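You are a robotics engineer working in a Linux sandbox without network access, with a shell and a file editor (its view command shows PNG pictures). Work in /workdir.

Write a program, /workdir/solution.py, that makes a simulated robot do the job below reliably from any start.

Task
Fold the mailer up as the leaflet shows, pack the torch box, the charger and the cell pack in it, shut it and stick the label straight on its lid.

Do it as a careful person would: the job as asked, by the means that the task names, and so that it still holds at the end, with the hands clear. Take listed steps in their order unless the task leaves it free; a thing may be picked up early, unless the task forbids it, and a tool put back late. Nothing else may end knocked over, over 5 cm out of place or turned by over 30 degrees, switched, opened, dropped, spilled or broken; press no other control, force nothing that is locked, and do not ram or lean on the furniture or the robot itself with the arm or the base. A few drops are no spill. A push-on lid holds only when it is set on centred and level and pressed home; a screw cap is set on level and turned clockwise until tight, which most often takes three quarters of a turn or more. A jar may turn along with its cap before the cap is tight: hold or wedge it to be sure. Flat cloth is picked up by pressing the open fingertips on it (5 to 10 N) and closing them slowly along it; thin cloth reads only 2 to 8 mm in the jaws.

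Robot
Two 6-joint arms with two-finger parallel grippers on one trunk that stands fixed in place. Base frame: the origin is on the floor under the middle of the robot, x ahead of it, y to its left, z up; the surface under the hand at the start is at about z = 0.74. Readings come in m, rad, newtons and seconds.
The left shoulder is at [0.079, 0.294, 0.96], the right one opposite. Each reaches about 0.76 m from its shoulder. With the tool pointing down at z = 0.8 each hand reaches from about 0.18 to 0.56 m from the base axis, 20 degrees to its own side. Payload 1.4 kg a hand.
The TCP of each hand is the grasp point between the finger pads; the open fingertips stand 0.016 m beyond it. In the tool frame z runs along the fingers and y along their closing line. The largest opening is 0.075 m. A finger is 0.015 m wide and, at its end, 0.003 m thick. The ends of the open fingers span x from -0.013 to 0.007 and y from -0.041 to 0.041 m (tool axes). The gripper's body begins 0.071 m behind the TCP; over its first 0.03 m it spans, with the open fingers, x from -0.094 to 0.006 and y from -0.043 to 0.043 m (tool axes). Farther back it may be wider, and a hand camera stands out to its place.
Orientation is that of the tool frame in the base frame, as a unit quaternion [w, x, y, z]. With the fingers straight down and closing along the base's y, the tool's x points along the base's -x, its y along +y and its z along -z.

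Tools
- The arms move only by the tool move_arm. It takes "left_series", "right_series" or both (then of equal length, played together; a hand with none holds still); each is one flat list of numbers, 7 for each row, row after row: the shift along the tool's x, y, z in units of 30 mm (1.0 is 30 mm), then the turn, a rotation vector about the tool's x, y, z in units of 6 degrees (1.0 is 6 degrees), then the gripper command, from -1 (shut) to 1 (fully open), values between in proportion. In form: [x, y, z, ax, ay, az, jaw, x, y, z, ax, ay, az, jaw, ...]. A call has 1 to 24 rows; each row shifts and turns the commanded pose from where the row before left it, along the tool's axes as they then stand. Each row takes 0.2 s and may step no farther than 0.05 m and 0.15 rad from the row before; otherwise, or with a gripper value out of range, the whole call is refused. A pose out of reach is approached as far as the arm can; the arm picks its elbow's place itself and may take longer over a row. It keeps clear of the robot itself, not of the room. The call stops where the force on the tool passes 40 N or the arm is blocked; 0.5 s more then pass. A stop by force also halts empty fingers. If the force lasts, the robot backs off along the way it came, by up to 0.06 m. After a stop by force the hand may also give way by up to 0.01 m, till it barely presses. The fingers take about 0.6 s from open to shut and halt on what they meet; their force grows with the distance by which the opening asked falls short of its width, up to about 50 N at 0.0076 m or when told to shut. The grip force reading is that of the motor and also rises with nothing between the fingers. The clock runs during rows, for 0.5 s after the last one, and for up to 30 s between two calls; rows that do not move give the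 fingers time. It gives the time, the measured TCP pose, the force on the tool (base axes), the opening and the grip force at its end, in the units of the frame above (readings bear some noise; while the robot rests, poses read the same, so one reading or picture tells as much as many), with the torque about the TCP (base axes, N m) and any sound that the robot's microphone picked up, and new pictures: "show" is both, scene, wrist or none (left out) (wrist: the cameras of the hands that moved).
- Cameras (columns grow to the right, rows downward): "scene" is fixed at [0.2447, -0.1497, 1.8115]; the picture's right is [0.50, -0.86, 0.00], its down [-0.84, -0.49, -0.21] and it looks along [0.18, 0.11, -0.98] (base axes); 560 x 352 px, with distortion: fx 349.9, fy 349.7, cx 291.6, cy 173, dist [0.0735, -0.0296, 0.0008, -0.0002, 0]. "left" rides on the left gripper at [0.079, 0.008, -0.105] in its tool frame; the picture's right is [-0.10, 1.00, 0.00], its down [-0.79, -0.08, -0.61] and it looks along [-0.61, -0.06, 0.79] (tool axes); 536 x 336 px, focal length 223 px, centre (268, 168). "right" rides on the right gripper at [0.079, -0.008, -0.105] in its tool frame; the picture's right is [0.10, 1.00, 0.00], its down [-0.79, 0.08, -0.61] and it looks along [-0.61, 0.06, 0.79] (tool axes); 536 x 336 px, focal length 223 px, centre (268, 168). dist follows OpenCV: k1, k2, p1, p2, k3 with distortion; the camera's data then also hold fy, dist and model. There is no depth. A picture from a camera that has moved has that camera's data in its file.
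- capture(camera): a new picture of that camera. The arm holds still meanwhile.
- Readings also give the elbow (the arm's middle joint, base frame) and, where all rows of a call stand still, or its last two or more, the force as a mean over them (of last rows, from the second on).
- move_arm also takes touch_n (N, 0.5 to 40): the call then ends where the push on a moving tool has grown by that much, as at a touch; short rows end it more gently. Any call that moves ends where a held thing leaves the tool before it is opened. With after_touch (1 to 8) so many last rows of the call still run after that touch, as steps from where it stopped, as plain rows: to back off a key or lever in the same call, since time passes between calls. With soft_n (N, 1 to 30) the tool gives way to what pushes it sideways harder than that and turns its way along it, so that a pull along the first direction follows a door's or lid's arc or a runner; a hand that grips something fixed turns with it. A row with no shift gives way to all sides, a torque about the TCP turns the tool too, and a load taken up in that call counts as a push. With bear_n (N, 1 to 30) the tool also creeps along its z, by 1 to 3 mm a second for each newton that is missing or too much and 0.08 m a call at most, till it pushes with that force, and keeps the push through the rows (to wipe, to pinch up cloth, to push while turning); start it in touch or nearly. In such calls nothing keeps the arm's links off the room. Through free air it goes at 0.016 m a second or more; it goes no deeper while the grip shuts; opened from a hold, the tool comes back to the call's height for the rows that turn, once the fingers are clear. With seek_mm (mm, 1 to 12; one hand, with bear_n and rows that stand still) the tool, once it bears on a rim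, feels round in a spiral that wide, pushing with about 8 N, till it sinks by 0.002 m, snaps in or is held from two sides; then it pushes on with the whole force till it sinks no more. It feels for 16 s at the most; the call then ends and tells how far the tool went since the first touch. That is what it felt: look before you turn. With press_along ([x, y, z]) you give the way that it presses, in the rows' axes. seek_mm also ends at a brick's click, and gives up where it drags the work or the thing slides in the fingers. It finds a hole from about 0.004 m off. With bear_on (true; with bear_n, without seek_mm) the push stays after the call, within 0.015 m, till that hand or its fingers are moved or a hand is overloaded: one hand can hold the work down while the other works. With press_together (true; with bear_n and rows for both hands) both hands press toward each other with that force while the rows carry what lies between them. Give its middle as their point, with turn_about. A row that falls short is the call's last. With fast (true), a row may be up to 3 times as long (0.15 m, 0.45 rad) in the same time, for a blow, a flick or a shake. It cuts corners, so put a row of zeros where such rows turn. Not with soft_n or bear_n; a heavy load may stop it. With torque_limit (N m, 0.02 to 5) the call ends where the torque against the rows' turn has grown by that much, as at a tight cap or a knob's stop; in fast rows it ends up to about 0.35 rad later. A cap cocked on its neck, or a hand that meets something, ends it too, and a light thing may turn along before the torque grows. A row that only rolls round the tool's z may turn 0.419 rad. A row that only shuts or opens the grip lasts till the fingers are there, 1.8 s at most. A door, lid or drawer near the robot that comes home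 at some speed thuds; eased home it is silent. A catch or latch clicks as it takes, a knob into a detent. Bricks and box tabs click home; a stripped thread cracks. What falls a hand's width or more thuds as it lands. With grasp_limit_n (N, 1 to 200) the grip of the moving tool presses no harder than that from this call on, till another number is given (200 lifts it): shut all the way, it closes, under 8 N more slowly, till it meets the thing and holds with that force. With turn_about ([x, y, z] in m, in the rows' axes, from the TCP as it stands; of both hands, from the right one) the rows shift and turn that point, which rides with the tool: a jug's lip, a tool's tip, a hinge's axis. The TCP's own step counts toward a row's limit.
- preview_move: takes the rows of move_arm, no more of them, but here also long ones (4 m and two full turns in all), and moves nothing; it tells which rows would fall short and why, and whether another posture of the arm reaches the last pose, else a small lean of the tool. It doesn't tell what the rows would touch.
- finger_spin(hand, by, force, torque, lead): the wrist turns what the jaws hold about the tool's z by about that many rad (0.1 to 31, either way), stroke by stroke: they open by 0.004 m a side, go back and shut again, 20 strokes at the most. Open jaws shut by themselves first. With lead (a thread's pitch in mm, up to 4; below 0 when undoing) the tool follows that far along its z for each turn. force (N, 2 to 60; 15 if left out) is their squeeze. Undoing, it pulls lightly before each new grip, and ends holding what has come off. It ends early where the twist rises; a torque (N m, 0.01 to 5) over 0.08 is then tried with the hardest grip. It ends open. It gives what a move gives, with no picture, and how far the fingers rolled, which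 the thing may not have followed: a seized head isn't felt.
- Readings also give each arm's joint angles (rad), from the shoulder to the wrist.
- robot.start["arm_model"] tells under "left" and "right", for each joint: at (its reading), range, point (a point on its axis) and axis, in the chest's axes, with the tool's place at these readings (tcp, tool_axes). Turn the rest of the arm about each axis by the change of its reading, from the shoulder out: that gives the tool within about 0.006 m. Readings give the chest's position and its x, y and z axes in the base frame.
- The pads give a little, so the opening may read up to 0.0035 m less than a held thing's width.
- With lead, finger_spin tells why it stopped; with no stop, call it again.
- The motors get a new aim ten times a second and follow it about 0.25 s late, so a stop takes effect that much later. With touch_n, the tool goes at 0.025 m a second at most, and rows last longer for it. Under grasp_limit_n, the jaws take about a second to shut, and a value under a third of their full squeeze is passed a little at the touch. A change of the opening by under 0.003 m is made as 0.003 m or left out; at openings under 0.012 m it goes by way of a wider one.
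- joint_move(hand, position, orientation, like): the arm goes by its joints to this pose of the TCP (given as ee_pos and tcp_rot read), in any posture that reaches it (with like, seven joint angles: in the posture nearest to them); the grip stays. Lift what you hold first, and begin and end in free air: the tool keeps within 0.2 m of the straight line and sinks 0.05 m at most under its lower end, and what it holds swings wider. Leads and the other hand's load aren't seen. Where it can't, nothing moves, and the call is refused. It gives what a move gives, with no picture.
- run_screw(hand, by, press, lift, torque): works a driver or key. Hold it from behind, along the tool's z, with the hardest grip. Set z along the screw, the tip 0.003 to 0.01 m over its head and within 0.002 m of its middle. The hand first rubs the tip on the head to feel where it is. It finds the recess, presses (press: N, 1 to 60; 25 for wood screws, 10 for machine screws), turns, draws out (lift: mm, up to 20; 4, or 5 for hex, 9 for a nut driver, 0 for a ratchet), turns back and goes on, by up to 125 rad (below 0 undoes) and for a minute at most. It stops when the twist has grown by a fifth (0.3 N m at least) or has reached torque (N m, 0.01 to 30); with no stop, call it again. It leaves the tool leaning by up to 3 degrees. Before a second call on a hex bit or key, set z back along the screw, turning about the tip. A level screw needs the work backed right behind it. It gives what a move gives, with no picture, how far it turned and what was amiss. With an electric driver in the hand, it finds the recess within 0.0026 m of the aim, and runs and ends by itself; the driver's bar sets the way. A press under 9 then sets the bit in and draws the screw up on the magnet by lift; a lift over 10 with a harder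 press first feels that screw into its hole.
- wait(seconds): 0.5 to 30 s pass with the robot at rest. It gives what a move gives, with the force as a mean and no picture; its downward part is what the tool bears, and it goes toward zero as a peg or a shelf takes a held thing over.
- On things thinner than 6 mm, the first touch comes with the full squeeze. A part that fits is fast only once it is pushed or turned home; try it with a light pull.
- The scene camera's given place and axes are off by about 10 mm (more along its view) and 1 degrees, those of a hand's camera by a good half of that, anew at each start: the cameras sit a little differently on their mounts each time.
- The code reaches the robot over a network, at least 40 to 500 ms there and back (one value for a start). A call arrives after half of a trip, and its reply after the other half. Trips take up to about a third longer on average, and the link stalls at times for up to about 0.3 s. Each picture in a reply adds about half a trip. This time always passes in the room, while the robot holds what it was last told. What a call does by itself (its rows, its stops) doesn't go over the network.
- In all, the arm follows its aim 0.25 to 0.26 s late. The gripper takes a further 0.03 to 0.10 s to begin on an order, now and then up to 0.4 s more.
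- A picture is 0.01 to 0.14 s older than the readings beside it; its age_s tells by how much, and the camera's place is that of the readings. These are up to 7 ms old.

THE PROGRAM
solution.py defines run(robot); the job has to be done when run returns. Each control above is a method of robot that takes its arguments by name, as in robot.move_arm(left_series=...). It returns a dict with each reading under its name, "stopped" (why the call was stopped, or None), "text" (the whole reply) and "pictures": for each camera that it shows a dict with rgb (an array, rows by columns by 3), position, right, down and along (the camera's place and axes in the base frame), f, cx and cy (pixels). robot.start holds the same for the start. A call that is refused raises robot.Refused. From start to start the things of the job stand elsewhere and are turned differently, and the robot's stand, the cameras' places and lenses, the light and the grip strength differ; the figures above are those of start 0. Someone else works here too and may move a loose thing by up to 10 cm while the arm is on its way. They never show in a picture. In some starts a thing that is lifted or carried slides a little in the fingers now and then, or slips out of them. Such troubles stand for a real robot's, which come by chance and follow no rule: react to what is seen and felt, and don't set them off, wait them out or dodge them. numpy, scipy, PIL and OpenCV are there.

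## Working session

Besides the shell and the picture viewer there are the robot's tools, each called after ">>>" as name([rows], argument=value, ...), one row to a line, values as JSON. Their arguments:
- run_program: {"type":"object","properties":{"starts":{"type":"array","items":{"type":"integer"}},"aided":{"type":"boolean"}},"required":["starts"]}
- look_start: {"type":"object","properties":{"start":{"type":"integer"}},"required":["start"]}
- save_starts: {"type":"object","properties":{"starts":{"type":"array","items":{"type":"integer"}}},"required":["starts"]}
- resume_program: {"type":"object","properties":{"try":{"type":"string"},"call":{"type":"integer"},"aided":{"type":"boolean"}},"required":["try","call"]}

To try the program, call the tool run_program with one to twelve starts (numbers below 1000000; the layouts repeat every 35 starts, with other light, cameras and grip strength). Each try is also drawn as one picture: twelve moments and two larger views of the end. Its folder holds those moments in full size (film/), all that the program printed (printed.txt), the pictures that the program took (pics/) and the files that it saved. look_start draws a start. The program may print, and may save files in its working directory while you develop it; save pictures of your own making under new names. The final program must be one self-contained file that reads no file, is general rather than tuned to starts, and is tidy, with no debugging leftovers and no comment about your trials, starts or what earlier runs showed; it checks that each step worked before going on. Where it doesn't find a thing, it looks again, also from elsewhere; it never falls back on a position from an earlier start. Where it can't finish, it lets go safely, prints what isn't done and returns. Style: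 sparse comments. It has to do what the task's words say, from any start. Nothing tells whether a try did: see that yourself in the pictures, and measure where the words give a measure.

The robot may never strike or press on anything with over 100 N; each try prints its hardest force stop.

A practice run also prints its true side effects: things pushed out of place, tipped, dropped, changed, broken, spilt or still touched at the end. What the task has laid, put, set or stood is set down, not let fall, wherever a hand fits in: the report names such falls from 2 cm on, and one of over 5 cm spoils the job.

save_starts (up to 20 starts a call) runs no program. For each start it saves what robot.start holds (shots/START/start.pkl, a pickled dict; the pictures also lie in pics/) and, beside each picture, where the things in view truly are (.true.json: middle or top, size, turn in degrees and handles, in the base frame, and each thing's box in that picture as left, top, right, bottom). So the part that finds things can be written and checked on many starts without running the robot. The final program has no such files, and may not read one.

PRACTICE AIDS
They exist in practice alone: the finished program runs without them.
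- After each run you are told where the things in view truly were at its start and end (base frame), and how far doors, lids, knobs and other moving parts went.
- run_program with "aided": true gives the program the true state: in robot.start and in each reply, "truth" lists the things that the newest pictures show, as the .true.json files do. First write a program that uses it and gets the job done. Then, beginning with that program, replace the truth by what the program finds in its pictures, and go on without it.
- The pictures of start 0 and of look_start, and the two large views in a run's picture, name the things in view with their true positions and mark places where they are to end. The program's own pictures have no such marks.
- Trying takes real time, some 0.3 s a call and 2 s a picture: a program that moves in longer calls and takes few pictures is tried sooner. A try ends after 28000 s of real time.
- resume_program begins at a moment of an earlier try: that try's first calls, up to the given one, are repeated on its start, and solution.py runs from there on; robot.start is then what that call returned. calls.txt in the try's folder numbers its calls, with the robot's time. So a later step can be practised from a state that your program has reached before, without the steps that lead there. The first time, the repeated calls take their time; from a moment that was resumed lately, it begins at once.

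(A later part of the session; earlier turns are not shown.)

```bash
cd /workdir && cat sites.py devh.py m6.py m7.py m8.py
```

```text
WALLS = {'F': 90, 'B': 42}
# Pairs of notches that cage the flat blank between two fingertips: each tip's place (mm) and its way out.
NOTCHES = [[(s * u, v, s * 0.7, 0.7), (-s * 156.5, -68, -s * 0.7, -0.7)] for u, v in ((156.5, 68), (87.5, 245)) for s in (1, -1)]
NOTCHES.append([(s * 104, 127.8, s * 1.5, 0.55) for s in (1, -1)])
HOLD_FRONT, HOLD_SIDE = [(-62, -61, 36, (0, 27, 0)), (-100, -61, 110, (0, 27, 0))], [(-95, -8, 25, (90, 32, 0))]
HOLD_EARS = [(-95, 30, 85, (90, 53, 0)), (-95, 50, 100, (90, 0, 0)), (-130, -6, -32, (90, 42, 7))]
AT_EARS = [(-185, 80, 14, (62, 14, -58)), (-133, 56, 27, (32, 42, -58)), (-128, -80, 42, (0, 32, 10)), (-128, -80, 92, (0, 32, 10))]
AT_SIDE = [(-153, -90, -65, (86, 25, 11)), (-265, 16, 14, (90, 25, -58)), (-190, 16, 22, (90, 25, -62)),
           (-75, 24, -8, (90, 46, 0)), (-95, 24, 90, (90, 50, 0))]
AT_WINGS = [(-80, 20, 146, (102, 30, 0)), (-149, 62, 189, (0, 30, 0)), (-146, 54, 135, (0, 57, 0)), (-97, -34, 36, (90, 46, 0)), (-37, 0, 110, (90, 35, 0))]
AT_LID = [(-37, 62, 239, (0, 47, 0)), (-19, 104, 176, (6, 51, 80)), (6, 60, 234, (0, 59, -8)), (40, 34, 90, (90, 5, -28))]
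# Each stage: where the mailer would best lie, its hinges, and the left and right hands' most telling poses.
STAGES = {
    'flat': ((0.38, 0.05), {}, [(-175, 92, 53, (90, -8, -42)), (-190, 92, 10, (90, -8, -42)), (-59, -41, 57, (90, 0, -68)),
                                (-30, 160, 190, (90, 42, 0)), (-175, 196, 10, (90, 20, -55))],
             [(-63, -78, -47, (0, -6, 25)), (-25, 25, 30, (90, 22, -15)), (-90, -55, 190, (0, 27, 34))]),
    'left ears': ((0.39, 0.03), WALLS, AT_EARS + HOLD_FRONT, HOLD_FRONT + [(-62, -42, 28, (0, 27, -35))]),
    'right ears': ((0.39, 0.05), WALLS, HOLD_FRONT, AT_EARS),
    'left side': ((0.45, 0.05), {**WALLS, 'B': 90}, AT_SIDE + HOLD_FRONT, HOLD_EARS),
    'right side': ((0.45, 0.08), {**WALLS, 'B': 90, 'Lo': 90, 'Lt': 90, 'Li': 90}, HOLD_SIDE, AT_SIDE),
    'packing': ((0.42, 0.01), {**WALLS, 'B': 90, **{s + p: 90 for s in 'LR' for p in 'oti'}},
                AT_WINGS + AT_LID, AT_WINGS + [(-45, 70, 35, (90, 4, -38)), (-10, -62, 120, (0, 10, 68))])}


def card_balls(M, angles):
    """Small balls all over the card."""
    out = []
    for T, corners in zip(frames(M, angles), CORNERS):
        low, high = corners.min(0), corners.max(0)
        us, vs = (np.linspace(low[k], high[k], int((high[k] - low[k]) / 0.025) + 2) for k in (0, 1))
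        out.append(apply(T, [[u, v, 0] for u in us for v in vs]))
    return np.pad(np.vstack(out), ((0, 0), (0, 1)))


def least(cost, starts, steps):
    runs = [minimize(cost, x, method='Nelder-Mead', options=dict(initial_simplex=np.vstack([x, x + np.diag(steps)]), maxfev=90)) for x in starts]
    return min(runs, key=lambda run: run.fun).x


class Sites(Hands):
    """Plans where the mailer lies at each stage, and gets it there."""

    def crowding(self, card, arms=NOTHING):
        """How badly the card and the arms come up against what cannot be moved."""
        balls = np.vstack([card, arms])
        gaps = [block_gap(balls, self.things['feeder'], SIZE['feeder']).min() - 0.01, self.foot - (balls[:, 0] + balls[:, 3]).max() + 0.008,
                card[:, 0].min() - 0.16, (balls[:, 1] - balls[:, 3]).min() - self.wall]
        return sum(max(0, 0.02 - g) + 15 * max(0, 0.01 - g) for g in gaps)

    def site(self, stage, margin=lambda M: 1):
        """The best place for a stage, and the balls that the card and the arms fill there; `margin` is one more to be kept."""
        home, angles, *specs = STAGES[stage]
        poses = [(hand, inv(self.M) @ self.at(hand, *spec)) for hand, some in zip(HANDS, specs) for spec in some]
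        card = card_balls(np.eye(4), angles)

        def filled(M):
            return placed(M, card), np.vstack([body(hand, M @ T, 0.05) for hand, T in poses])

        def cost(p):
            M = flat(*p)
            reach = np.array([self.reach(hand, M @ T) for hand, T in poses] + [margin(M)])
            strain = np.maximum(0.022 - reach, 0).sum() + 5 * np.maximum(0.004 - reach, 0).sum()
            return strain + self.crowding(*filled(M)) + 0.4 * (((p - [*home, -np.pi / 2]) * [1.5, 1, 0.3]) ** 2).sum()
        grid = [vec(home[0] + x, y, rad(yaw)) for x in (0, -0.03) for y in np.arange(-0.06, 0.3, 0.04) for yaw in (-90, -80)]
        p = least(cost, sorted(grid, key=cost)[:2], [0.015, 0.02, -0.08])
        self.say('site', stage, flat(*p), cost(p), min(self.reach(hand, flat(*p) @ T) for hand, T in poses), self.crowding(*filled(flat(*p))), margin(flat(*p)))  #d
        return flat(*p), np.vstack(filled(flat(*p)))

    def strokes(self, goal):
        """The flat blank's places on its way to the goal."""
        turn = wrap(heading(goal) - heading(self.M))
        count, card, way = int(abs(turn) / 0.7) + 1, card_balls(np.eye(4), {}), [self.M]
        for k in range(1, count):
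            def place(p):
                return flat(*p, heading(self.M) + turn * k / count) @ frame(-EY * 0.06)

            def cost(p):
                swept = [place(p), blend(way[-1], place(p), 0.5), blend(place(p), goal, 0.5 if k == count - 1 else 0)]
                return sum(self.crowding(placed(M, card)) for M in swept) + 0.4 * norm(p - [0.44, 0.06]) ** 2
            way.append(place(least(cost, [apply(way[-1], EY * 0.06)[:2]], [0.02, 0.03])))
        return way[1:] + [goal]

    def plan(self, last_margin):
        """Chooses the sites and clears the items out of them."""
        self.sites, keep_out = {}, []
        for stage in STAGES:
            self.sites[stage], balls = self.site(stage, last_margin) if stage == 'packing' else self.site(stage)
            keep_out.append(balls)
        way = [self.M] + self.strokes(self.sites['flat'])
        keep_out += [card_balls(blend(A, B, s), {}) for A, B in zip(way, way[1:]) for s in (0.25, 0.5, 0.75, 1)]
        self.keep_out = np.vstack(keep_out)
        for name in sorted(ITEMS, key=lambda name: self.things[name][0, 3]):
            self.park(name, self.keep_out[self.keep_out[:, 2] - self.keep_out[:, 3] < TABLE + 0.05])

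    def in_notch(self, M, notch, turn, z=-3, out=0):
        u, v, du, dv = notch
        return frame(apply(M, vec(u + out * du, v + out * dv, z) / 1000) - turn @ TIP, turn)

    def caging(self, places, notches):
        """The margin with which the hands can follow two notches through some places, and each hand's notch and turn."""
        notches = sorted(notches, key=lambda notch: -apply(places[1], vec(*notch[:2], 0) / 1000)[1])
        plan, margins = {}, []
        for hand, notch in zip(HANDS, notches):
            x, y, _ = apply(places[1], vec(*notch[:2], 0) / 1000) - shoulder(hand)
            best = (-9, None)
            for k, (off, lean) in enumerate((off, lean) for off in (0, -45, 45, -90, 90) for lean in (20, 32, 44)):
                turn = ori(deg(np.arctan2(y, x)) + off * SIDE[hand], lean)
                if best[0] < 0.025 - 3e-4 * k:
                    poses = [self.in_notch(M, notch, turn, z) for M in places for z in (0, 50)]
                    best = max(best, (min(self.fits(hand, poses, 0), 0.025) - 3e-4 * k, turn), key=lambda b: b[0])
            plan[hand] = notch, best[1]
            margins.append(best[0])
        margins += [gap(*(body(h, self.in_notch(M, *plan[h])) for h in HANDS)) - 0.03 for M in places]
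        return min(margins), plan

    def stroke(self, goal):
        end, offers = self.strokes(goal)[0], []
        for share in (1, 0.7, 0.45, 0.25):
            places = [blend(self.M, end, share * s) for s in (0, 0.5, 1)]
            offers += [(*self.caging(places, notches), places[2]) for notches in NOTCHES]
            best = max(offers, key=lambda offer: offer[0] - 0.006 * (offer[1][L][0] in NOTCHES[-1]))
            if best[0] > 0.008:
                break
        self.say('stroke', share, best[0], best[2])  #d
        return best[1:]

    def slide(self, goal):
        """Slides the flat blank toward the goal, between two fingertips that stand in notches of its outline."""
        plan, end = self.stroke(goal)

        def both(*way):
            return {h: [self.in_notch(M, *plan[h], *more) for M, *more in way] for h in HANDS}
        self.travel_both(*[(self.in_notch(self.M, *plan[h], 50, 10), 0) for h in HANDS])
        if not self.unmoved():
            return
        self.move(**both((self.M, 14, 10)), step=0.02)
        self.move(**both((self.M, -3, 10), (self.M, -3, -2)), step=0.005)
        self.move(**both(*[(blend(self.M, end, s),) for s in np.linspace(0.2, 1, 5)]), step=0.012, rest=1)
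        aim = end
        for k in range(3):
            self.M = frame(np.mean([(self.pose(h) - self.in_notch(aim, *plan[h]))[:3, 3] for h in HANDS], 0) * [1, 1, 0]) @ aim
            lost = self.look(shift=10).quality < 0.45
            self.say('lag', self.M, *[self.tip(h) * [SIDE[h], 1, 1] - [*plan[h][0][:2], 0] for h in HANDS])  #d
            if lost or k == 2 or not 0.009 < spread(self.M, end) < 0.05:
                break
            aim = end @ inv(self.M) @ aim
            self.move(**both((aim,)), step=0.008, rest=1)
        self.move(**{h: [raised(self.pose(h), z) for z in (0.002, 0.015, 0.09)] for h in HANDS}, step=0.02)
        if lost or self.look().quality < 0.6:
            self.refind()
        self.say('slid', end)  #d

    def refind(self):
        for hand in HANDS:
            self.stand_off(hand)
        self.find_blank()

    def unmoved(self, **expected):
        """Whether the mailer still lies where the hands were sent to."""
        before = self.M
        if self.look(**expected).quality < 0.5:
            self.refind()
            return False
        return spread(before, self.M) < 0.015

    def approach(self, left=None, right=None, **expected):
        """Brings the hands up to the mailer, and anew if it was moved meanwhile."""
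        for _ in range(4):
            for hand, goal in zip(HANDS, (left, right)):
                if goal:
                    self.travel(hand, *goal())
            if self.unmoved(**expected):
                return
        raise Stuck('the mailer does not stay in its place')


import pickle, time as _time, base64, zlib, traceback
np.set_printoptions(precision=4, suppress=True, linewidth=170)
SHORT={'left inner wall':'Li','left wall top':'Lt','left outer wall':'Lo','right inner wall':'Ri','right wall top':'Rt','right outer wall':'Ro','front wall':'F','back wall':'B','lid':'lid','tuck flap':'tuck','left front ear':'eLF','right front ear':'eRF','left back ear':'eLB','right back ear':'eRB','left lid wing':'wL','right lid wing':'wR'}
RESUME = None
LOG = open('log.txt', 'w', buffering=1)
REC = open('looks.pkl', 'wb')
class Spy:
    def __init__(s, robot):
        s.r, s.n, s.Refused, s.start, s.truth, s.known, s.time = robot, 0, robot.Refused, robot.start, {}, {}, 0
        s.keep(robot.start)
    def keep(s, r):
        if 'truth' in r:
            s.truth = {t['name']: t for t in (r['truth']['things'] if isinstance(r['truth'], dict) else r['truth'])}
            s.known.update(s.truth)
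        s.time = r.get('time', s.time)
        t = [l for l in r['text'].split('\n') if any(k in l for k in ('stopped', 'reach', 'sound', 'heard', 'short by'))]
        if t: print('   ! #%d' % s.n, ' / '.join(t).replace('out of reach, approached as far as the arm can', '')[:200], file=LOG)
        return r
    def __getattr__(s, name):
        def call(**k):
            s.n += 1
            return s.keep(getattr(s.r, name)(**k))
        return call
def true_state(j, known=False):
    t = j.robot.known if known else j.robot.truth
    m = t.get('mailer')
    angle = {v: t['mailer ' + k]['now'] for k, v in SHORT.items() if 'mailer ' + k in t}
    if not m: return None, angle
    angle['floor'] = m['tilt']
    return flat(*m['centre'][:2], rad(m['yaw'])) @ frame(-EY * 0.0615 * (1 - np.cos(rad(m['tilt'])))), angle
def true_thing(j, name):
    t = j.robot.known.get('label' if name == 'feeder' else name)
    return t and flat(*t['centre'][:2], rad(t['yaw'])) @ frame(EY * 0.0235 * (name == 'feeder'))
def fmt(a):
    if isinstance(a, (float, np.floating)): return '%.4g' % a
    if isinstance(a, np.ndarray) and a.shape == (4, 4): return '(%.0f %.0f %.0f)' % (*a[:2, 3] * 1000, deg(heading(a)))
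    if isinstance(a, np.ndarray): return '[' + ' '.join('%.3g' % v for v in a.ravel()) + ']'
    return str(a)
def say(j, *a, quiet=False):
    if quiet: return print(*map(fmt, a[1:]), end='; ', file=LOG)
    out = []
    for h in HANDS:
        if h in [x for x in a if isinstance(x, str)] and j.M is not None:
            out.append('tip %.0f %.0f %.0f' % tuple(apply(inv(j.M) @ j.pose(h), TIP) * 1000) + ' F %.0f %.0f %.0f' % tuple(j.M[:3, :3].T @ j.force(h)) + ' w%.1f' % (j.width(h) * 1000))
    M, angle = true_state(j)
    s = ' '.join('%s=%.0f' % kv for kv in angle.items() if abs(kv[1]) > 1.5)
    if s == getattr(say, 'last', None): s = '='
    else: say.last = s
    print('#%d' % j.robot.n, *[fmt(x)[:1] if isinstance(x, str) and x in HANDS else fmt(x) for x in a], *out, '|', s, fmt(M) if M is not None else '', file=LOG)
Rig.say = say
def record(j, kind, cameras, **more):
    shots = []
    for c in cameras:
        p = j.picture(c); got = []
        keep = Shot.__init__
        Shot.__init__ = lambda self, picture, *a: got.extend(a)
        j.shot(c); Shot.__init__ = keep
        shots.append((c, {**p, 'rgb': cv2.imencode('.png', np.asarray(p['rgb']))[1]}, *got))
    pickle.dump(dict(kind=kind, call=j.robot.n, shots=shots, truth=dict(j.robot.truth), known=dict(j.robot.known), M=j.M, angle=dict(j.angle), things=dict(j.things), poses={h: j.pose(h) for h in HANDS}, **more), REC); REC.flush()
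Rig.record = record
def checkpoint(j, name):
    state = {k: v for k, v in vars(j).items() if k not in ('robot', 'last', 'pictures')}
    pickle.dump((name, j.robot.n, state, j.robot.known), open('ck_%s.pkl' % name, 'wb'))
    print('== %s #%d t=%.0f real=%.0f cpu=%.0f' % (name, j.robot.n, j.robot.time, _time.time() - T0, _time.process_time()), file=LOG)
T0 = _time.time()

TRUE_LOOK = True
CALIBS = {}
def start_key(j): return tuple(np.round(np.r_[j.robot.start['pictures']['scene']['position'], j.robot.start['left_ee_pos'][:2]], 2).tolist())
def recall(j):
    j.key, j.gauge = start_key(j), None
    if j.key in CALIBS:
        j.flaws, j.tweak = CALIBS[j.key]; j.cmd = {h: j.pose(h) for h in HANDS}; j.find_blank()
        return True
def gauge(j):
    if getattr(j, 'gauge', None) is None:
        M = true_state(j, True)[0]
        j.gauge = np.eye(4) if M is None else j.M @ inv(M)
        pickle.dump((j.key, (j.flaws, j.tweak)), open('calib.pkl', 'wb'))
    return j.gauge
def off(j, name, P):
    Q = true_thing(j, name)
    if Q is None: return ''
    D = inv(gauge(j) @ Q) @ P
    return 'off %.0f %.0f %.0f' % (*D[:2, 3] * 1000, (deg(heading(D)) + 90) % 180 - 90)
def true_place(j, name):
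    M, P = true_state(j, True)[0], true_thing(j, name)
    return '' if M is None or P is None else fmt(inv(M) @ P) + ' z%.0f' % (j.robot.known[name]['centre'][2] * 1000 - 740)
def judge(j, fit):
    M, angle = true_state(j)
    text = 'q%.2f/%d' % (fit.quality, fit.found)
    if M is not None:
        D = inv(gauge(j) @ M) @ j.M
        text += ' dM %.0f %.0f %.1f' % (*D[:2, 3] * 1000, deg(heading(D)))
    text += ''.join(' %s%+.0f' % (k, j.angle[k] - v) for k, v in angle.items() if abs(j.angle[k] - v) > 4)
    print('   look #%d' % j.robot.n, text, file=LOG)
    if TRUE_LOOK:
        fixed = [k for k, v in angle.items() if abs(j.angle[k] - v) > 10]
        if M is not None and (spread(gauge(j) @ M, j.M) > 0.007 or fit.quality < 0.6): j.M, fit.quality = gauge(j) @ M, 1; fixed.append('M')
        j.angle.update({k: angle[k] for k in fixed if k in angle})
        if fixed: print('   OVERRIDE', *fixed, file=LOG)
STOP_AT = None
class Done(Exception): pass
def mark(j, name):
    j.say(name); checkpoint(j, name)
    if name == STOP_AT: raise Done(name)
for _f in (recall, off, true_place, judge, mark): setattr(Rig, _f.__name__, _f)
def guarded(work):
    try: work()
    except Done: pass
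    except Exception as e:
        print(traceback.format_exc(limit=-3), file=LOG); print('ENDED', repr(e))
def resumed(robot):
    cks = [pickle.loads(zlib.decompress(base64.b64decode(r))) for r in RESUME]
    where = robot.capture(camera='scene')['pictures']['scene']['position']
    name, n, state, known = min(cks, key=lambda c: norm(np.array(c[2]['key'][:3]) - where)); n += 1
    j = Job.__new__(Job); vars(j).update(state); j.robot = Spy(robot); j.robot.n = n; j.robot.known = {**known, **j.robot.known}; j.note(robot.start)
    return j
def label_state(j):
    t, M = j.robot.known.get('label', {}), true_state(j, True)[0]
    if not t: return ''
    c = apply(gauge(j), t['centre'])
    return 'label in tool %s on box %s tilt %s z %s feeder %s' % (fmt(apply(inv(j.pose('right')), c) * 1000), fmt(inv(M) @ flat(*t['centre'][:2], rad(t['yaw']))), t['tilt'], t['foot_top_z'], j.robot.known.get('label feeder', {}).get('centre'))
Rig.label_state = label_state
def hinge_z(j):
    t = j.robot.truth.get('mailer back wall'); m = j.robot.truth.get('mailer')
    P = inv(j.M) @ j.pose('right')
    return 'lean %.0f' % deg(np.arctan2(P[1, 2], -P[2, 2])) + (' floorz %.0f' % (m['foot_top_z'][1] * 1000 - 743) if m else '')
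Rig.hinge_z = hinge_z
Rig.variant = (6, 3, 40)

def run(robot):
    j = Job(Spy(robot))
    def work():
        j.survey(); j.mark('survey'); j.prepare(); j.mark('parked'); j.erect(); j.finish()
    guarded(work)

def run(robot):
    j = resumed(robot)
    def work():
        j.until('shut the lid', lambda: j.angle['lid'] > 84, j.lid_step, 7)
        j.back_off()
        j.stand_off(L)
        j.mark('shut')
        j.look()
        j.lay_label(j.take_label())
        j.stand_off(R)
        j.look()
        j.mark('label')
    guarded(work)

def run(robot):
    self = j = Job(Spy(robot))
    def work():
        j.survey()
        ways = self.label_ways(); margins = self.label_margins(ways)
        site, _ = j.site('packing', lambda M: max(margins(M).values()))
        label = lambda: self.things['feeder'] @ LABEL_ON_FEEDER
        margins = margins(site)
        style = max(margins, key=margins.get)
        _, pitch, top = ways[style]
        self.say('label', style, pitch, top, margins[style])
        at = lambda *a: self.label_grip(label(), style, *a)
        jaw = min(18 + 13 * np.tan(rad(pitch)) + 12 / np.cos(rad(pitch)), 75)
        self.until('get at the label', lambda: self.hover(R, 'feeder', at(-14, pitch, jaw)[0], jaw / 1000), lambda: None)
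        t = j.robot.known['label']; P0 = gauge(j) @ flat(*t['centre'][:2], rad(t['yaw']), 0.815)
        def tell(*a):
            t = j.robot.known['label']; c = apply(gauge(j), t['centre'])
            print('#%d' % j.robot.n, *a, 'tip %.0f %.1f %.1f' % tuple(apply(inv(P0) @ j.pose(R), TIP) * 1000), 'F %.0f %.0f %.0f' % tuple(P0[:3, :3].T @ j.force(R)), 'w%.1f' % (j.width(R) * 1000),
                  'c %.0f %.0f %.0f' % tuple(apply(inv(P0), c) * 1000), 'in tool %.0f %.0f %.0f' % tuple(apply(inv(j.pose(R)), c) * 1000), 'tilt', t['tilt'], 'yaw %.0f' % (t['yaw'] - deg(heading(inv(gauge(j)) @ P0))),
                  'z', [round(z * 1000 - 815) for z in t['foot_top_z']], '' if 'label' in j.robot.truth else 'OLD', file=LOG)
        self.go(R, at(-14, pitch, jaw, 30), step=0.015)
        self.settle(R, at(-14, pitch, jaw, 30)[0])
        off = self.cmd[R] @ inv(at(-14, pitch, jaw, 30)[0])
        shifted = lambda *way: [(off @ T, w) for T, w in (at(*a) for a in way)]
        self.go(R, shifted((-14, pitch, jaw)), step=0.01, rest=1); tell('under')
        self.go(R, shifted(*[(b, pitch, jaw) for b in np.linspace(0, pitch, 4)]), step=0.005, rest=1); tell('bent')
        self.go(R, shifted(*[(pitch, pitch, w) for w in np.linspace(jaw, 0, 7)]), step=0.005, rest=3, grasp_limit_n=200); tell('shut')
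        self.record('label', [R])
        for p in np.linspace(pitch, top, 3)[1:]:
            self.go(R, off @ at(p, p)[0], step=0.005, rest=1); tell('turn', p)
        T = self.cmd[R]
        for z in (4, 8, 12, 16, 20, 25, 30, 40, 50, 65, 80):
            self.go(R, raised(T, z / 1000), step=0.004); tell('up', z)
        self.record('label', CAMERAS); tell('end')
    guarded(work)
```

```bash
cd /workdir && cat job.py
```

```text
# The hand's lean along a back ear's way round its hinge, with the back wall at 55 and at 90 degrees.
EAR_ANGLES = (-18, 25, 70, 105, 140, 180)
EAR_TURNS = vec([(62, 14, -59), (30, 42, -59), (33, 51, -35), (28, 48, -9), (26, 45, 11), (26, 42, 30)],
                [(84, 14, -59), (48, 39, -50), (62, 52, -39), (43, 55, 2), (21, 42, 23), (11, 16, 44)])

# Rolling a side flap: the hand's swing and lean, its opening, the outer fingertip (mm), and its push inward and down (N).
ROLL = [(62, 40, 70, -135, 16, 36, 0, 0), (62, 40, 70, -100, 16, 38, 4, 0), (45, 43, 62, -100, 17, 38, 4, 4), (25, 47, 55, -100, 19, 35, 4, 6),
        (10, 50, 48, -100, 22, 28, 3, 8), (0, 50, 38, -100, 24, 22, 2, 9), (0, 50, 27, -100, 24, 21, 1, 7)]
ON_EARS = 0.55 * TIP + 0.45 * PALM


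class Job(Sites):
    def until(self, what, done, step, tries=3):
        for _ in range(tries):
            if done():
                return
            step()
        if not done():
            raise Stuck('could not ' + what)

    def land(self, hand, u, v, turn, finger=0):
        self.go(hand, self.at(hand, u, v, 16, turn, finger), step=0.02)
        self.go(hand, self.at(hand, u, v, -8, turn, finger), step=0.005, rest=1)
        return self.tip(hand, finger)[2]

    def pin(self, hand, u, v, turn, force=20):
        """Presses the blank on the table with a fingertip; true if it bears."""
        self.land(hand, u, v, turn)
        self.go(hand, self.pushing(hand, self.pose(hand), -EZ * force), step=0.012, tries=0)
        self.say('pin', hand)  #d
        if spread(self.cmd[hand], self.pose(hand)) < 0.015:
            self.unpin(hand)
            return False
        return True

    def unpin(self, hand, rise=0.04):
        self.go(hand, [raised(self.pose(hand), 0.003), raised(self.pose(hand), rise)], step=0.02)

    def on_panel(self, name, u, v, z=1.5, **angles):
        """Where a point of the flat blank now is (mm)."""
        return apply(fold({**self.angle, **angles})[name], vec(u, v, z) / 1000) * 1000

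    def lift_ear(self):
        """Drags the left back ear up by its edge."""
        turn, finger, v = (90, 15, -12), 35, 85
        at = lambda u, z: self.at(L, u, v, z, turn, finger)
        z = self.land(L, -165, v, turn, finger)
        self.go(L, [at(-165, z - 3), at(-121, z - 3)], step=0.008)
        self.go(L, [at(-117, z + 20), at(-105, z + 45)])
        self.go(L, at(-175, z + 45), step=0.02)
        self.look(['scene', L], 3, eLB=(15, 10), B=(0, 2))
        self.say('ear', L, z)  #d

    def raise_back(self):
        """Turns the back wall up a little by its ear, and presses the ear flat again."""
        pin = (-25, 25, (90, 22, -15))
        self.travel_both((self.at(L, -165, 85, 50, (90, 15, -12), 35), 0.07), (self.at(R, *pin[:2], 50, pin[2]), 0))
        if not (self.unmoved() and self.pin(R, *pin)):
            return
        self.until('lift an ear', lambda: self.angle['eLB'] > 12, self.lift_ear, 4)
        turn, finger, v = (90, -8, -42), 20, 92
        self.go(L, (self.at(L, -190, v, 40, turn, finger), 0.04))
        z = self.land(L, -172, v, turn, finger)
        self.go(L, [self.at(L, u, v, z + 1, turn, finger) for u in (-165, -116)], step=0.008)
        G = self.at(L, -104, v, z + 12, turn)
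        self.go(L, (G, 0), step=0.004, rest=3, grasp_limit_n=30)
        self.say('grip', L, z)  #d
        swing = lambda a: self.M @ fold({'B': a})['B'] @ inv(self.M) @ G
        self.go(L, [swing(a) for a in (15, 30, 45, 60, 45, 25)], step=0.008, turn=0.08)
        self.go(L, [(swing(25), 0.02), swing(25), swing(25) @ frame(-EZ * 0.07)], step=0.015)
        self.say('swung')  #d
        press = lambda v, z: self.at(L, -138, v, z, (90, 5, -20))
        self.go(L, [(press(74, 65), 0), press(74, 35)])
        self.go(L, press(77, 4), step=0.008, rest=1)
        self.say('flat', L)  #d
        self.go(L, [press(76, 40), press(85, 80)])
        self.unpin(R)
        self.look(B=(16, 8), eLB=(5, 8))
        self.say('raised')  #d

    def behind_lid(self, a, force=0, out=0):
        """A finger behind the lid, on its way round the back wall's hinge."""
        s, c, r = np.sin(rad(a)), np.cos(rad(a)), np.interp(a, [50, 100], [135, 112])
        turn = (90, np.interp(a, [0, 60], [20, 0]), np.interp(a, [25, 60], [-55, -70]))
        return self.at(L, np.interp(a, [0, 60], [-80, -58]) - out, 61.5 + r * c, r * s + 3, turn, 0, (0, -force * s, force * c))

    def leave_lid(self, *angles):
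        exits = [T for T in (self.behind_lid(angles[-1], out=out) for out in (125, 100, 70, 40)) if self.reach(L, T) > 0.004]
        self.go(L, [self.behind_lid(a) for a in angles] + exits[:1], step=0.025)

    def fold_back(self):
        """Gets a finger under the lid and lays the back wall well over."""
        turn, first = (0, -7, 36), max(1, self.angle['B'] - 30)
        v = next((v for v in (-42, -36, -30) if self.reach(R, forcing(R, self.at(R, -50, v, 0, turn), -EZ * 20, TIP)) > 0.004), -24)
        self.travel_both((raised(self.behind_lid(first, out=110), 0.04), 0), (self.at(R, -50, v, 50, turn), 0))
        if not (self.unmoved() and self.pin(R, -50, v, turn)):
            return
        self.go(L, [self.behind_lid(first + 6, out=95), self.behind_lid(first, out=80), self.behind_lid(first)], step=0.01)
        self.say('in', L)  #d
        self.go(L, [self.behind_lid(a, a / 40 * (a > 50)) for a in (10, 20, 30, 45, 60, 75, 90, 105, 120, 135) if a > first], step=0.02, rest=1)
        self.say(135, L)  #d
        self.leave_lid(120, 100, 80, 60, 45)
        self.unpin(R)
        self.look(shift=10, B=(65, 10), lid=(5, 6), tuck=(0, 4), eLB=(5, 6), eRB=(0, 3), wL=(5, 6))
        self.say('back')  #d

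    def tip_over(self):
        """Lays the mailer on its back."""
        B = self.angle['B']

        def lid(a, before=5, u=-20):
            s, c = np.sin(rad(a)), np.cos(rad(a))
            return self.at(L, u, 61.5 + 140 * c - before * s, 140 * s + before * c, (90, 42, 0))
        self.stand_off(R)
        self.travel(L, lid(B, 70, -40), 0)
        self.go(L, lid(B, 20))
        self.go(L, [lid(a) for a in (B - 15, B - 30, 20)], step=0.012)
        self.go(L, [self.at(L, -30, 160, 190, (90, 42, 0)), self.at(L, -220, 100, 230, (70, 30, 0))], step=0.04)
        self.look(shift=10, floor=(B - 6, 8), B=(B - 6, 8), lid=(0, 4))
        self.say('over')  #d

    def on_front(self, hand, bend=90, tilt=0, back=0):
        return self.at(hand, *self.on_panel('F', -62, -95.5, floor=tilt, F=bend), (0, 27, 90 - tilt - bend)) @ frame(-EZ * back)

    def fold_front(self):
        """Takes the front wall of the mailer that lies on its back, and brings it down upright."""
        self.until('tip the mailer over', lambda: self.angle['floor'] > 30, self.tip_over)
        t, F, B = (self.angle[k] for k in ('floor', 'F', 'B'))
        self.stand_off(L)
        self.travel(R, self.on_front(R, F, t, 0.07), 0.075)
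        self.go(R, self.on_front(R, F, t), step=0.025)
        self.go(R, (self.on_front(R, F, t), 0), rest=4, grasp_limit_n=30)
        self.say('grip', R)  #d
        if not self.holds(R, 0.003, 0.002):
            self.go(R, [(self.on_front(R, F, t), 0.075)] * 3 + [self.on_front(R, F, t, 0.07)])
            self.look(shift=15, floor=(t, 15), B=(B, 8))
            return
        way, start = [], self.M
        for s in (0.2, 0.4, 0.6, 0.8, 1):
            self.M = blend(start, self.sites['left ears'], s * s)
            way.append(self.on_front(R, F + s * (90 - F), t * (1 - s) ** 1.7))
        way += [self.on_front(R, a) for a in (100, 110, 120, 128) if self.reach(R, self.on_front(R, a)) > 0.004]
        self.go(R, way, step=0.02, rest=1)
        self.say('over', len(way), R)  #d
        self.go(R, [*way[:4:-1], self.on_front(R, 80), self.on_front(R)], step=0.02)
        self.settle(R, self.on_front(R))
        self.say('down', R)  #d
        self.holder, self.grip = R, inv(self.M) @ self.on_front(R)
        self.follow()
        self.look(shift=8, F=(90, 3), B=(B, 8), floor=(0, 2))
        self.take_hold(R)

    def hold_front(self, hand):
        """Takes the upright front wall, over from the other hand if that holds it."""
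        self.travel(hand, self.on_front(hand, back=0.07), 0.04)
        if not (self.holder or self.unmoved()):
            return
        self.go(hand, self.on_front(hand), step=0.02)
        self.settle(hand, self.on_front(hand), 1)
        self.go(hand, (self.cmd[hand], 0), rest=4, grasp_limit_n=30)
        self.say('taken', hand)  #d
        if not self.holds(hand, 0.003, 0.002):
            self.let_go(hand, 0.04, 0.07)
            self.look()
            return
        if self.holder:
            self.let_go(self.holder, 0.03, 0.07)
        self.take_hold(hand)

    def take_hold(self, hand):
        self.holder, self.grip = hand, inv(self.M) @ self.pose(hand)

    def follow(self):
        """The held mailer is where the hand has got to."""
        T = self.M @ self.grip
        D = self.pose(self.holder) @ inv(T)
        self.M = frame((apply(D, T[:3, 3]) - T[:3, 3]) * [1, 1, 0]) @ about(T[:3, 3], EZ * rotvec(D[:3, :3])[2]) @ self.M

    def carry(self, stage):
        """Slides the held mailer to a stage's site."""
        goal, hand = self.sites[stage], self.holder
        for near in (0.012, 0.025):
            if spread(self.M, goal) > near:
                if spread(self.M, goal) > 0.04:
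                    self.stand_off(OTHER[hand])
                self.go(hand, [raised(blend(self.M, goal, s) @ self.grip, 0.002) for s in (0.25, 0.5, 0.75, 1)], step=0.02)
                self.settle(hand, goal @ self.grip)
                self.follow()
                self.look(shift=12)
                self.say('carried', goal, hand)  #d
                self.take_hold(hand)

    def hold_side(self, hand, v=-8, z=25, lean=32):
        at = lambda z: self.at(hand, -95, v, z, (90, lean, 0))
        self.travel(hand, at(95), 0.034)
        if self.holder or self.unmoved():
            self.go(hand, at(z), step=0.02)
            self.go(hand, (at(z), 0), rest=6, grasp_limit_n=30)
            self.say('hold', hand)  #d
            if self.holds(hand, 0.0095, 0.004):
                self.take_hold(hand)
            else:
                self.let_go(hand, 0.034)
                self.look()

    def steady(self, hand, *grip):
        """Makes this hand the one that holds the box, by its side wall."""
        before = self.holder
        self.until('take hold of a side wall', lambda: self.holder == hand, lambda: self.hold_side(hand, *grip))
        if before == OTHER[hand]:
            self.let_go(before, 0.03)

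    def bracing(self, level, force):
        """The holder's command against a push on the box (N, in the mailer's frame)."""
        return self.pushing(self.holder, level, -self.M[:3, :3] @ force)

    def let_go(self, hand, jaw=0.04, back=0):
        T = self.pose(hand)
        self.go(hand, [T, (T, jaw), T, T, T @ frame(-EZ * back) if back else raised(T, 0.075)], step=0.025)
        if self.holder == hand:
            self.holder = None

    def round_ear(self, hand, wall, psi, rho=None):
        """A finger on an ear that stands at the angle psi."""
        v, rho = (np.interp(psi, [30, 110], [87, 80]), rho or 42) if wall == 'B' else (-91.5, rho or 38)
        turn = (0, 32, np.interp(psi, [0, 90], [10, 0]))
        if wall == 'B':
            turns = EAR_TURNS[0] + (EAR_TURNS[1] - EAR_TURNS[0]) * np.clip((self.angle['B'] - 55) / 35, 0, 1)
            turn = [np.interp(psi, EAR_ANGLES, column) for column in turns.T]
        u, v, z = self.on_panel(wall, -95 - rho * np.cos(rad(psi)), v, 1.5 + rho * np.sin(rad(psi)))
        return self.at(hand, u, v + max(0, 15 - z), max(z, 15), turn)

    def fold_ear(self, hand, wall):
        name = f'e{hand[0].upper()}{wall}'
        way = lambda *a: self.round_ear(hand, wall, *a)
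        first = max(self.angle[name] - 22, -18) if wall == 'B' else self.angle[name] - 30
        if wall == 'B':
            self.travel(hand, raised(way(first + 8, 100), 0.02), 0)
            self.go(hand, [way(first + 6, 85), way(first)], step=0.01)
            self.say('behind', hand)  #d
        else:
            self.travel(hand, raised(way(first), 0.06), 0)
        arc = np.linspace(first, 184 if wall == 'B' else 190, 11)
        for part in (arc[:5], arc[5:]):
            if self.stopped or spread(self.pose(hand), self.cmd[hand]) > 0.028:
                self.say('blocked', hand)  #d
                self.go(hand, [self.pose(hand), self.pose(hand) @ frame(-EZ * 0.08)], step=0.02)
                self.follow()
                self.look(shift=10, B=(self.angle['B'], 10), **{name: (self.angle[name], 15)})
                return
            self.go(hand, [way(a) for a in part], step=0.012)
            self.say('arc', spread(self.pose(hand), self.cmd[hand]), hand)  #d
        self.go(hand, [way(160), way(130), way(130) @ frame(-EZ * 0.08) if wall == 'B' else raised(way(130), 0.06)], step=0.02)
        self.follow()
        self.look(['scene', hand], 3, B=(self.angle['B'] - 4, 8), **{name: (88, 12)})
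        self.say('off')  #d

    def fold_ears(self, hand):
        for wall in 'BF':
            self.until('fold in an ear', lambda: self.angle[f'e{hand[0].upper()}{wall}'] > 72, lambda: self.fold_ear(hand, wall))

    def hold_ears(self):
        """The right hand sets the back wall upright by its ear, which brings its palm down on the front ear."""
        def swing(a, lean):
            return self.M @ fold({'B': a - 96})['B'] @ inv(self.M) @ self.at(R, -95, 30, 12, (90, 53 + lean, 0))
        self.until('fold in an ear', lambda: self.angle['eRF'] > 82, lambda: self.fold_ear(R, 'F'))
        B = self.angle['B']
        lean = next((a for a in (0, 10, 20) if all(self.reach(R, swing(B, a) @ frame(-EZ * d)) > 0.004 for d in (0, 0.07))), 30)
        self.travel(R, swing(B, lean) @ frame(-EZ * 0.07), 0.036)
        self.go(R, swing(B, lean), step=0.015)
        self.settle(R, swing(B, lean), 1)
        self.go(R, (self.cmd[R], 0), rest=4, grasp_limit_n=40)
        self.say('ear held', lean, R, self.hinge_z())  #d
        if self.holds(R, 0.003, 0.002):
            way = [self.pushing(R, swing(B + s * (96 - 1.5 * lean - B), lean), -EZ * 3 * s) for s in (0.25, 0.5, 0.75, 1)]
            self.go(R, way, step=0.008, turn=0.07)
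            self.say('swung', R, self.hinge_z())  #d
            if not lean:
                self.go(R, self.pushing(R, swing(96, 0), -EZ * 14, ON_EARS), step=0.012, rest=2)
                self.follow()
                self.look(shift=4, B=(88, 8), F=(90, 3))
                self.say('palm', R, self.hinge_z())  #d
                if self.angle['B'] > 82:
                    self.let_go(L, 0.04, 0.07)
                    self.take_hold(R)
                    return
        self.let_go(R, 0.036, 0.075)
        self.follow()
        self.look(B=(58, 12), eRF=(86, 8))

    def ease_wing(self, hand):
        """Pushes a wing back, out of the side flap's way."""
        def at(angle):
            a = rad(angle)
            return self.at(hand, *self.on_panel('lid', -87 - 41 * np.cos(max(a, 0)), 195, 41 * np.sin(a) + 6), (90, 55, 0))
        name = 'w' + hand[0].upper()
        first = min(self.angle[name], 70) + 35
        self.travel(hand, frame(-self.M[:3, 1] * 0.02) @ at(first), 0)
        self.go(hand, [at(a) for a in np.linspace(first, -48, 5)] + [at(40)], step=0.012)
        self.angle.update({name: 0, 'lid': self.angle['lid'] - 6})
        self.say('eased', hand)  #d

    def under_flap(self, hand, a, r=100, jaw=0):
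        turn = (90, np.interp(a, [15, 65], [25, 40]), -60)
        return self.at(hand, -101 - r * np.cos(rad(a)), 16, 2 + r * np.sin(rad(a)), turn, -jaw / 2), jaw / 1000

    def raise_flap(self, hand):
        """The holder tilts the mailer, so that a finger gets under the side flap; the jaws then open beneath it."""
        n, level, under = hand[0].upper(), self.cmd[self.holder], lambda *a: self.under_flap(hand, *a)
        tilted = about(apply(self.M, EX * 0.099 * SIDE[hand]), self.M[:3, 1] * rad(8) * SIDE[hand]) @ level
        first = np.clip(self.angle[n + 'o'] - 12, 0, 50)
        self.travel(hand, *under(12 + first, 165))
        self.move(**{hand: under(3.5 + first, 160), self.holder: tilted}, step=0.015, rest=1)
        self.say('tilted', hand)  #d
        self.go(hand, under(6 + first, 105), step=0.015)
        self.say('in', hand)  #d
        self.move(**{hand: [under(20 + 0.6 * first), under(35 + 0.3 * first)], self.holder: level}, step=0.015)
        self.go(hand, [under(50), under(65)] + [under(65, 100, jaw) for jaw in (14, 28, 42, 56, 70)], step=0.015)
        self.follow()
        self.look(['scene', hand], 3, **{n + 'o': (58, 12), n + 't': (10, 8), n + 'i': (8, 8)})
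        self.say('up', hand)  #d

    def bear(self, force):
        """The right hand bears on the ears, with a grip that lets them turn."""
        self.go(R, self.pushing(R, self.pose(R), -EZ * force, ON_EARS), step=0.012, rest=3, grasp_limit_n=14)
        return apply(self.pose(R), ON_EARS)[2]

    def ease_walls(self):
        """Lets the front and back walls lean out a little: the side wall's top only just fits between them."""
        low = self.bear(14)
        self.say('borne', R)  #d
        for force in (3, 1, 0, -1):
            high = self.bear(force)
            self.say('ease', high - low, R)  #d
            if high > low + 0.0022:
                break

    def roll_side(self, hand):
        """One finger stands behind the outer wall, the other rolls the rest of the flap over it and down; true if it went down."""
        n, holder, heavier = hand[0].upper(), self.holder, 0
        if hand == L or self.angle['w' + n] > 7:
            self.ease_wing(hand)
        self.raise_flap(hand)
        if self.angle[n + 'o'] < 35:
            return False
        if hand == L:
            self.ease_walls()
        level = self.cmd[holder]
        for k, (side, lean, jaw, u, v, z, inward, down) in enumerate(ROLL):
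            for _ in range(3):
                way = self.at(hand, u, v, z, (90, lean, -side), jaw / 2, (inward, 0, -down - heavier)), jaw / 1000
                self.insist(**{hand: way, holder: self.bracing(level, EX * SIDE[hand] * inward)}, step=0.012)
                self.say(side, jaw, heavier, hand)  #d
                got = self.tip(hand, jaw / 2)
                heavier = np.clip(heavier + 0.2 * (got[2] - z), -4, 9) if down else 0
                if got[2] < z + 8 or not down:
                    break
            caught = k == 1 and self.tip(hand)[0] < -104
            if caught:
                break
        self.go(holder, level, step=0.012)
        rolled = not caught and got[2] < z + 16
        if not rolled:
            self.go(holder, (level, 0), grasp_limit_n=40)
            self.go(hand, [self.pose(hand), self.under_flap(hand, 75, 120, 70), self.under_flap(hand, 60, 170, 70)], step=0.015)
        self.follow()
        if not rolled:
            self.look(**{n + 'o': (55, 20), n + 't': (15, 20), n + 'i': (10, 20), 'w' + n: (20, 15)})
            self.say('not rolled', caught)  #d
        return rolled

    def lock(self, hand):
        """Pinches the rolled wall and presses its tabs home with the palm."""
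        at = lambda z, force=0, point=PALM: self.at(hand, -95, 24, z, (90, 50, 0), 0, (0, 0, -force), point)
        n, clicks = hand[0].upper(), self.clicks
        for _ in range(5):
            for squeeze in (25, 35, 48, 48, 48):
                self.insist(**{hand: (at(21), 0)}, step=0.008, rest=6, grasp_limit_n=squeeze)
                self.say('pinch', squeeze, hand)  #d
                if self.width(hand) < 0.0108:
                    break
            if self.width(hand) < 0.004:
                break
            for force in (8, 16, 22, 27) if self.width(hand) < 0.013 else ():
                self.go(hand, (at(14, force), 0), step=0.01, rest=5, grasp_limit_n=10)
                self.say('palm', force, hand)  #d
                if self.clicks > clicks + 1 or self.stopped:
                    break
                if hand == L and force == 16:
                    self.bear(12)
            if self.clicks > clicks:
                break
            if hand == L:
                self.ease_walls()
            self.go(hand, [at(20), (at(20), 0.032), at(20), at(18, 12, TIP)], step=0.012, rest=2)
            self.say('again', hand)  #d
        self.go(hand, [at(20), (at(20), 0.034), at(20), raised(at(20), 0.07)], step=0.02)
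        if hand == L and self.clicks == clicks:
            self.go(R, (self.cmd[R], 0), grasp_limit_n=40)
        self.follow()
        self.look(B=(88, 5), F=(89, 3), **{n + 'o': (90, 8), n + 't': (82, 8), n + 'i': (98, 12), f'e{n}F': (90, 2), f'e{n}B': (90, 2)})
        self.say('locked', self.clicks - clicks)  #d

    def lock_side(self, hand):
        n = hand[0].upper()

        def step():
            if self.roll_side(hand):
                self.lock(hand)
        self.until('lock a side wall', lambda: self.angle[n + 't'] + self.angle[n + 'i'] > 165, step, 4)

    def back_step(self):
        if self.angle['B'] > 10:
            self.fold_back()
        elif spread(self.M, self.sites['flat']) < 0.018:
            self.raise_back()
        else:
            self.slide(self.sites['flat'])

    def erect(self):
        self.until('fold up the back wall', lambda: self.angle['B'] > 50, self.back_step, 14)
        self.mark('back')  #d
        self.until('fold up the front wall', lambda: self.holder == R, self.fold_front)
        self.mark('front')  #d
        self.fold_ears(L)
        self.until('take over the front wall', lambda: self.holder == L, lambda: self.hold_front(L))
        self.carry('right ears')
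        self.fold_ears(R)
        self.mark('ears')  #d
        self.carry('left side')
        self.until('set the back wall upright', lambda: self.holder == R, self.hold_ears, 5)
        self.mark('upright')  #d
        self.lock_side(L)
        self.mark('left')  #d
        self.steady(L)
        self.carry('right side')
        self.lock_side(R)
        self.mark('right')  #d
```

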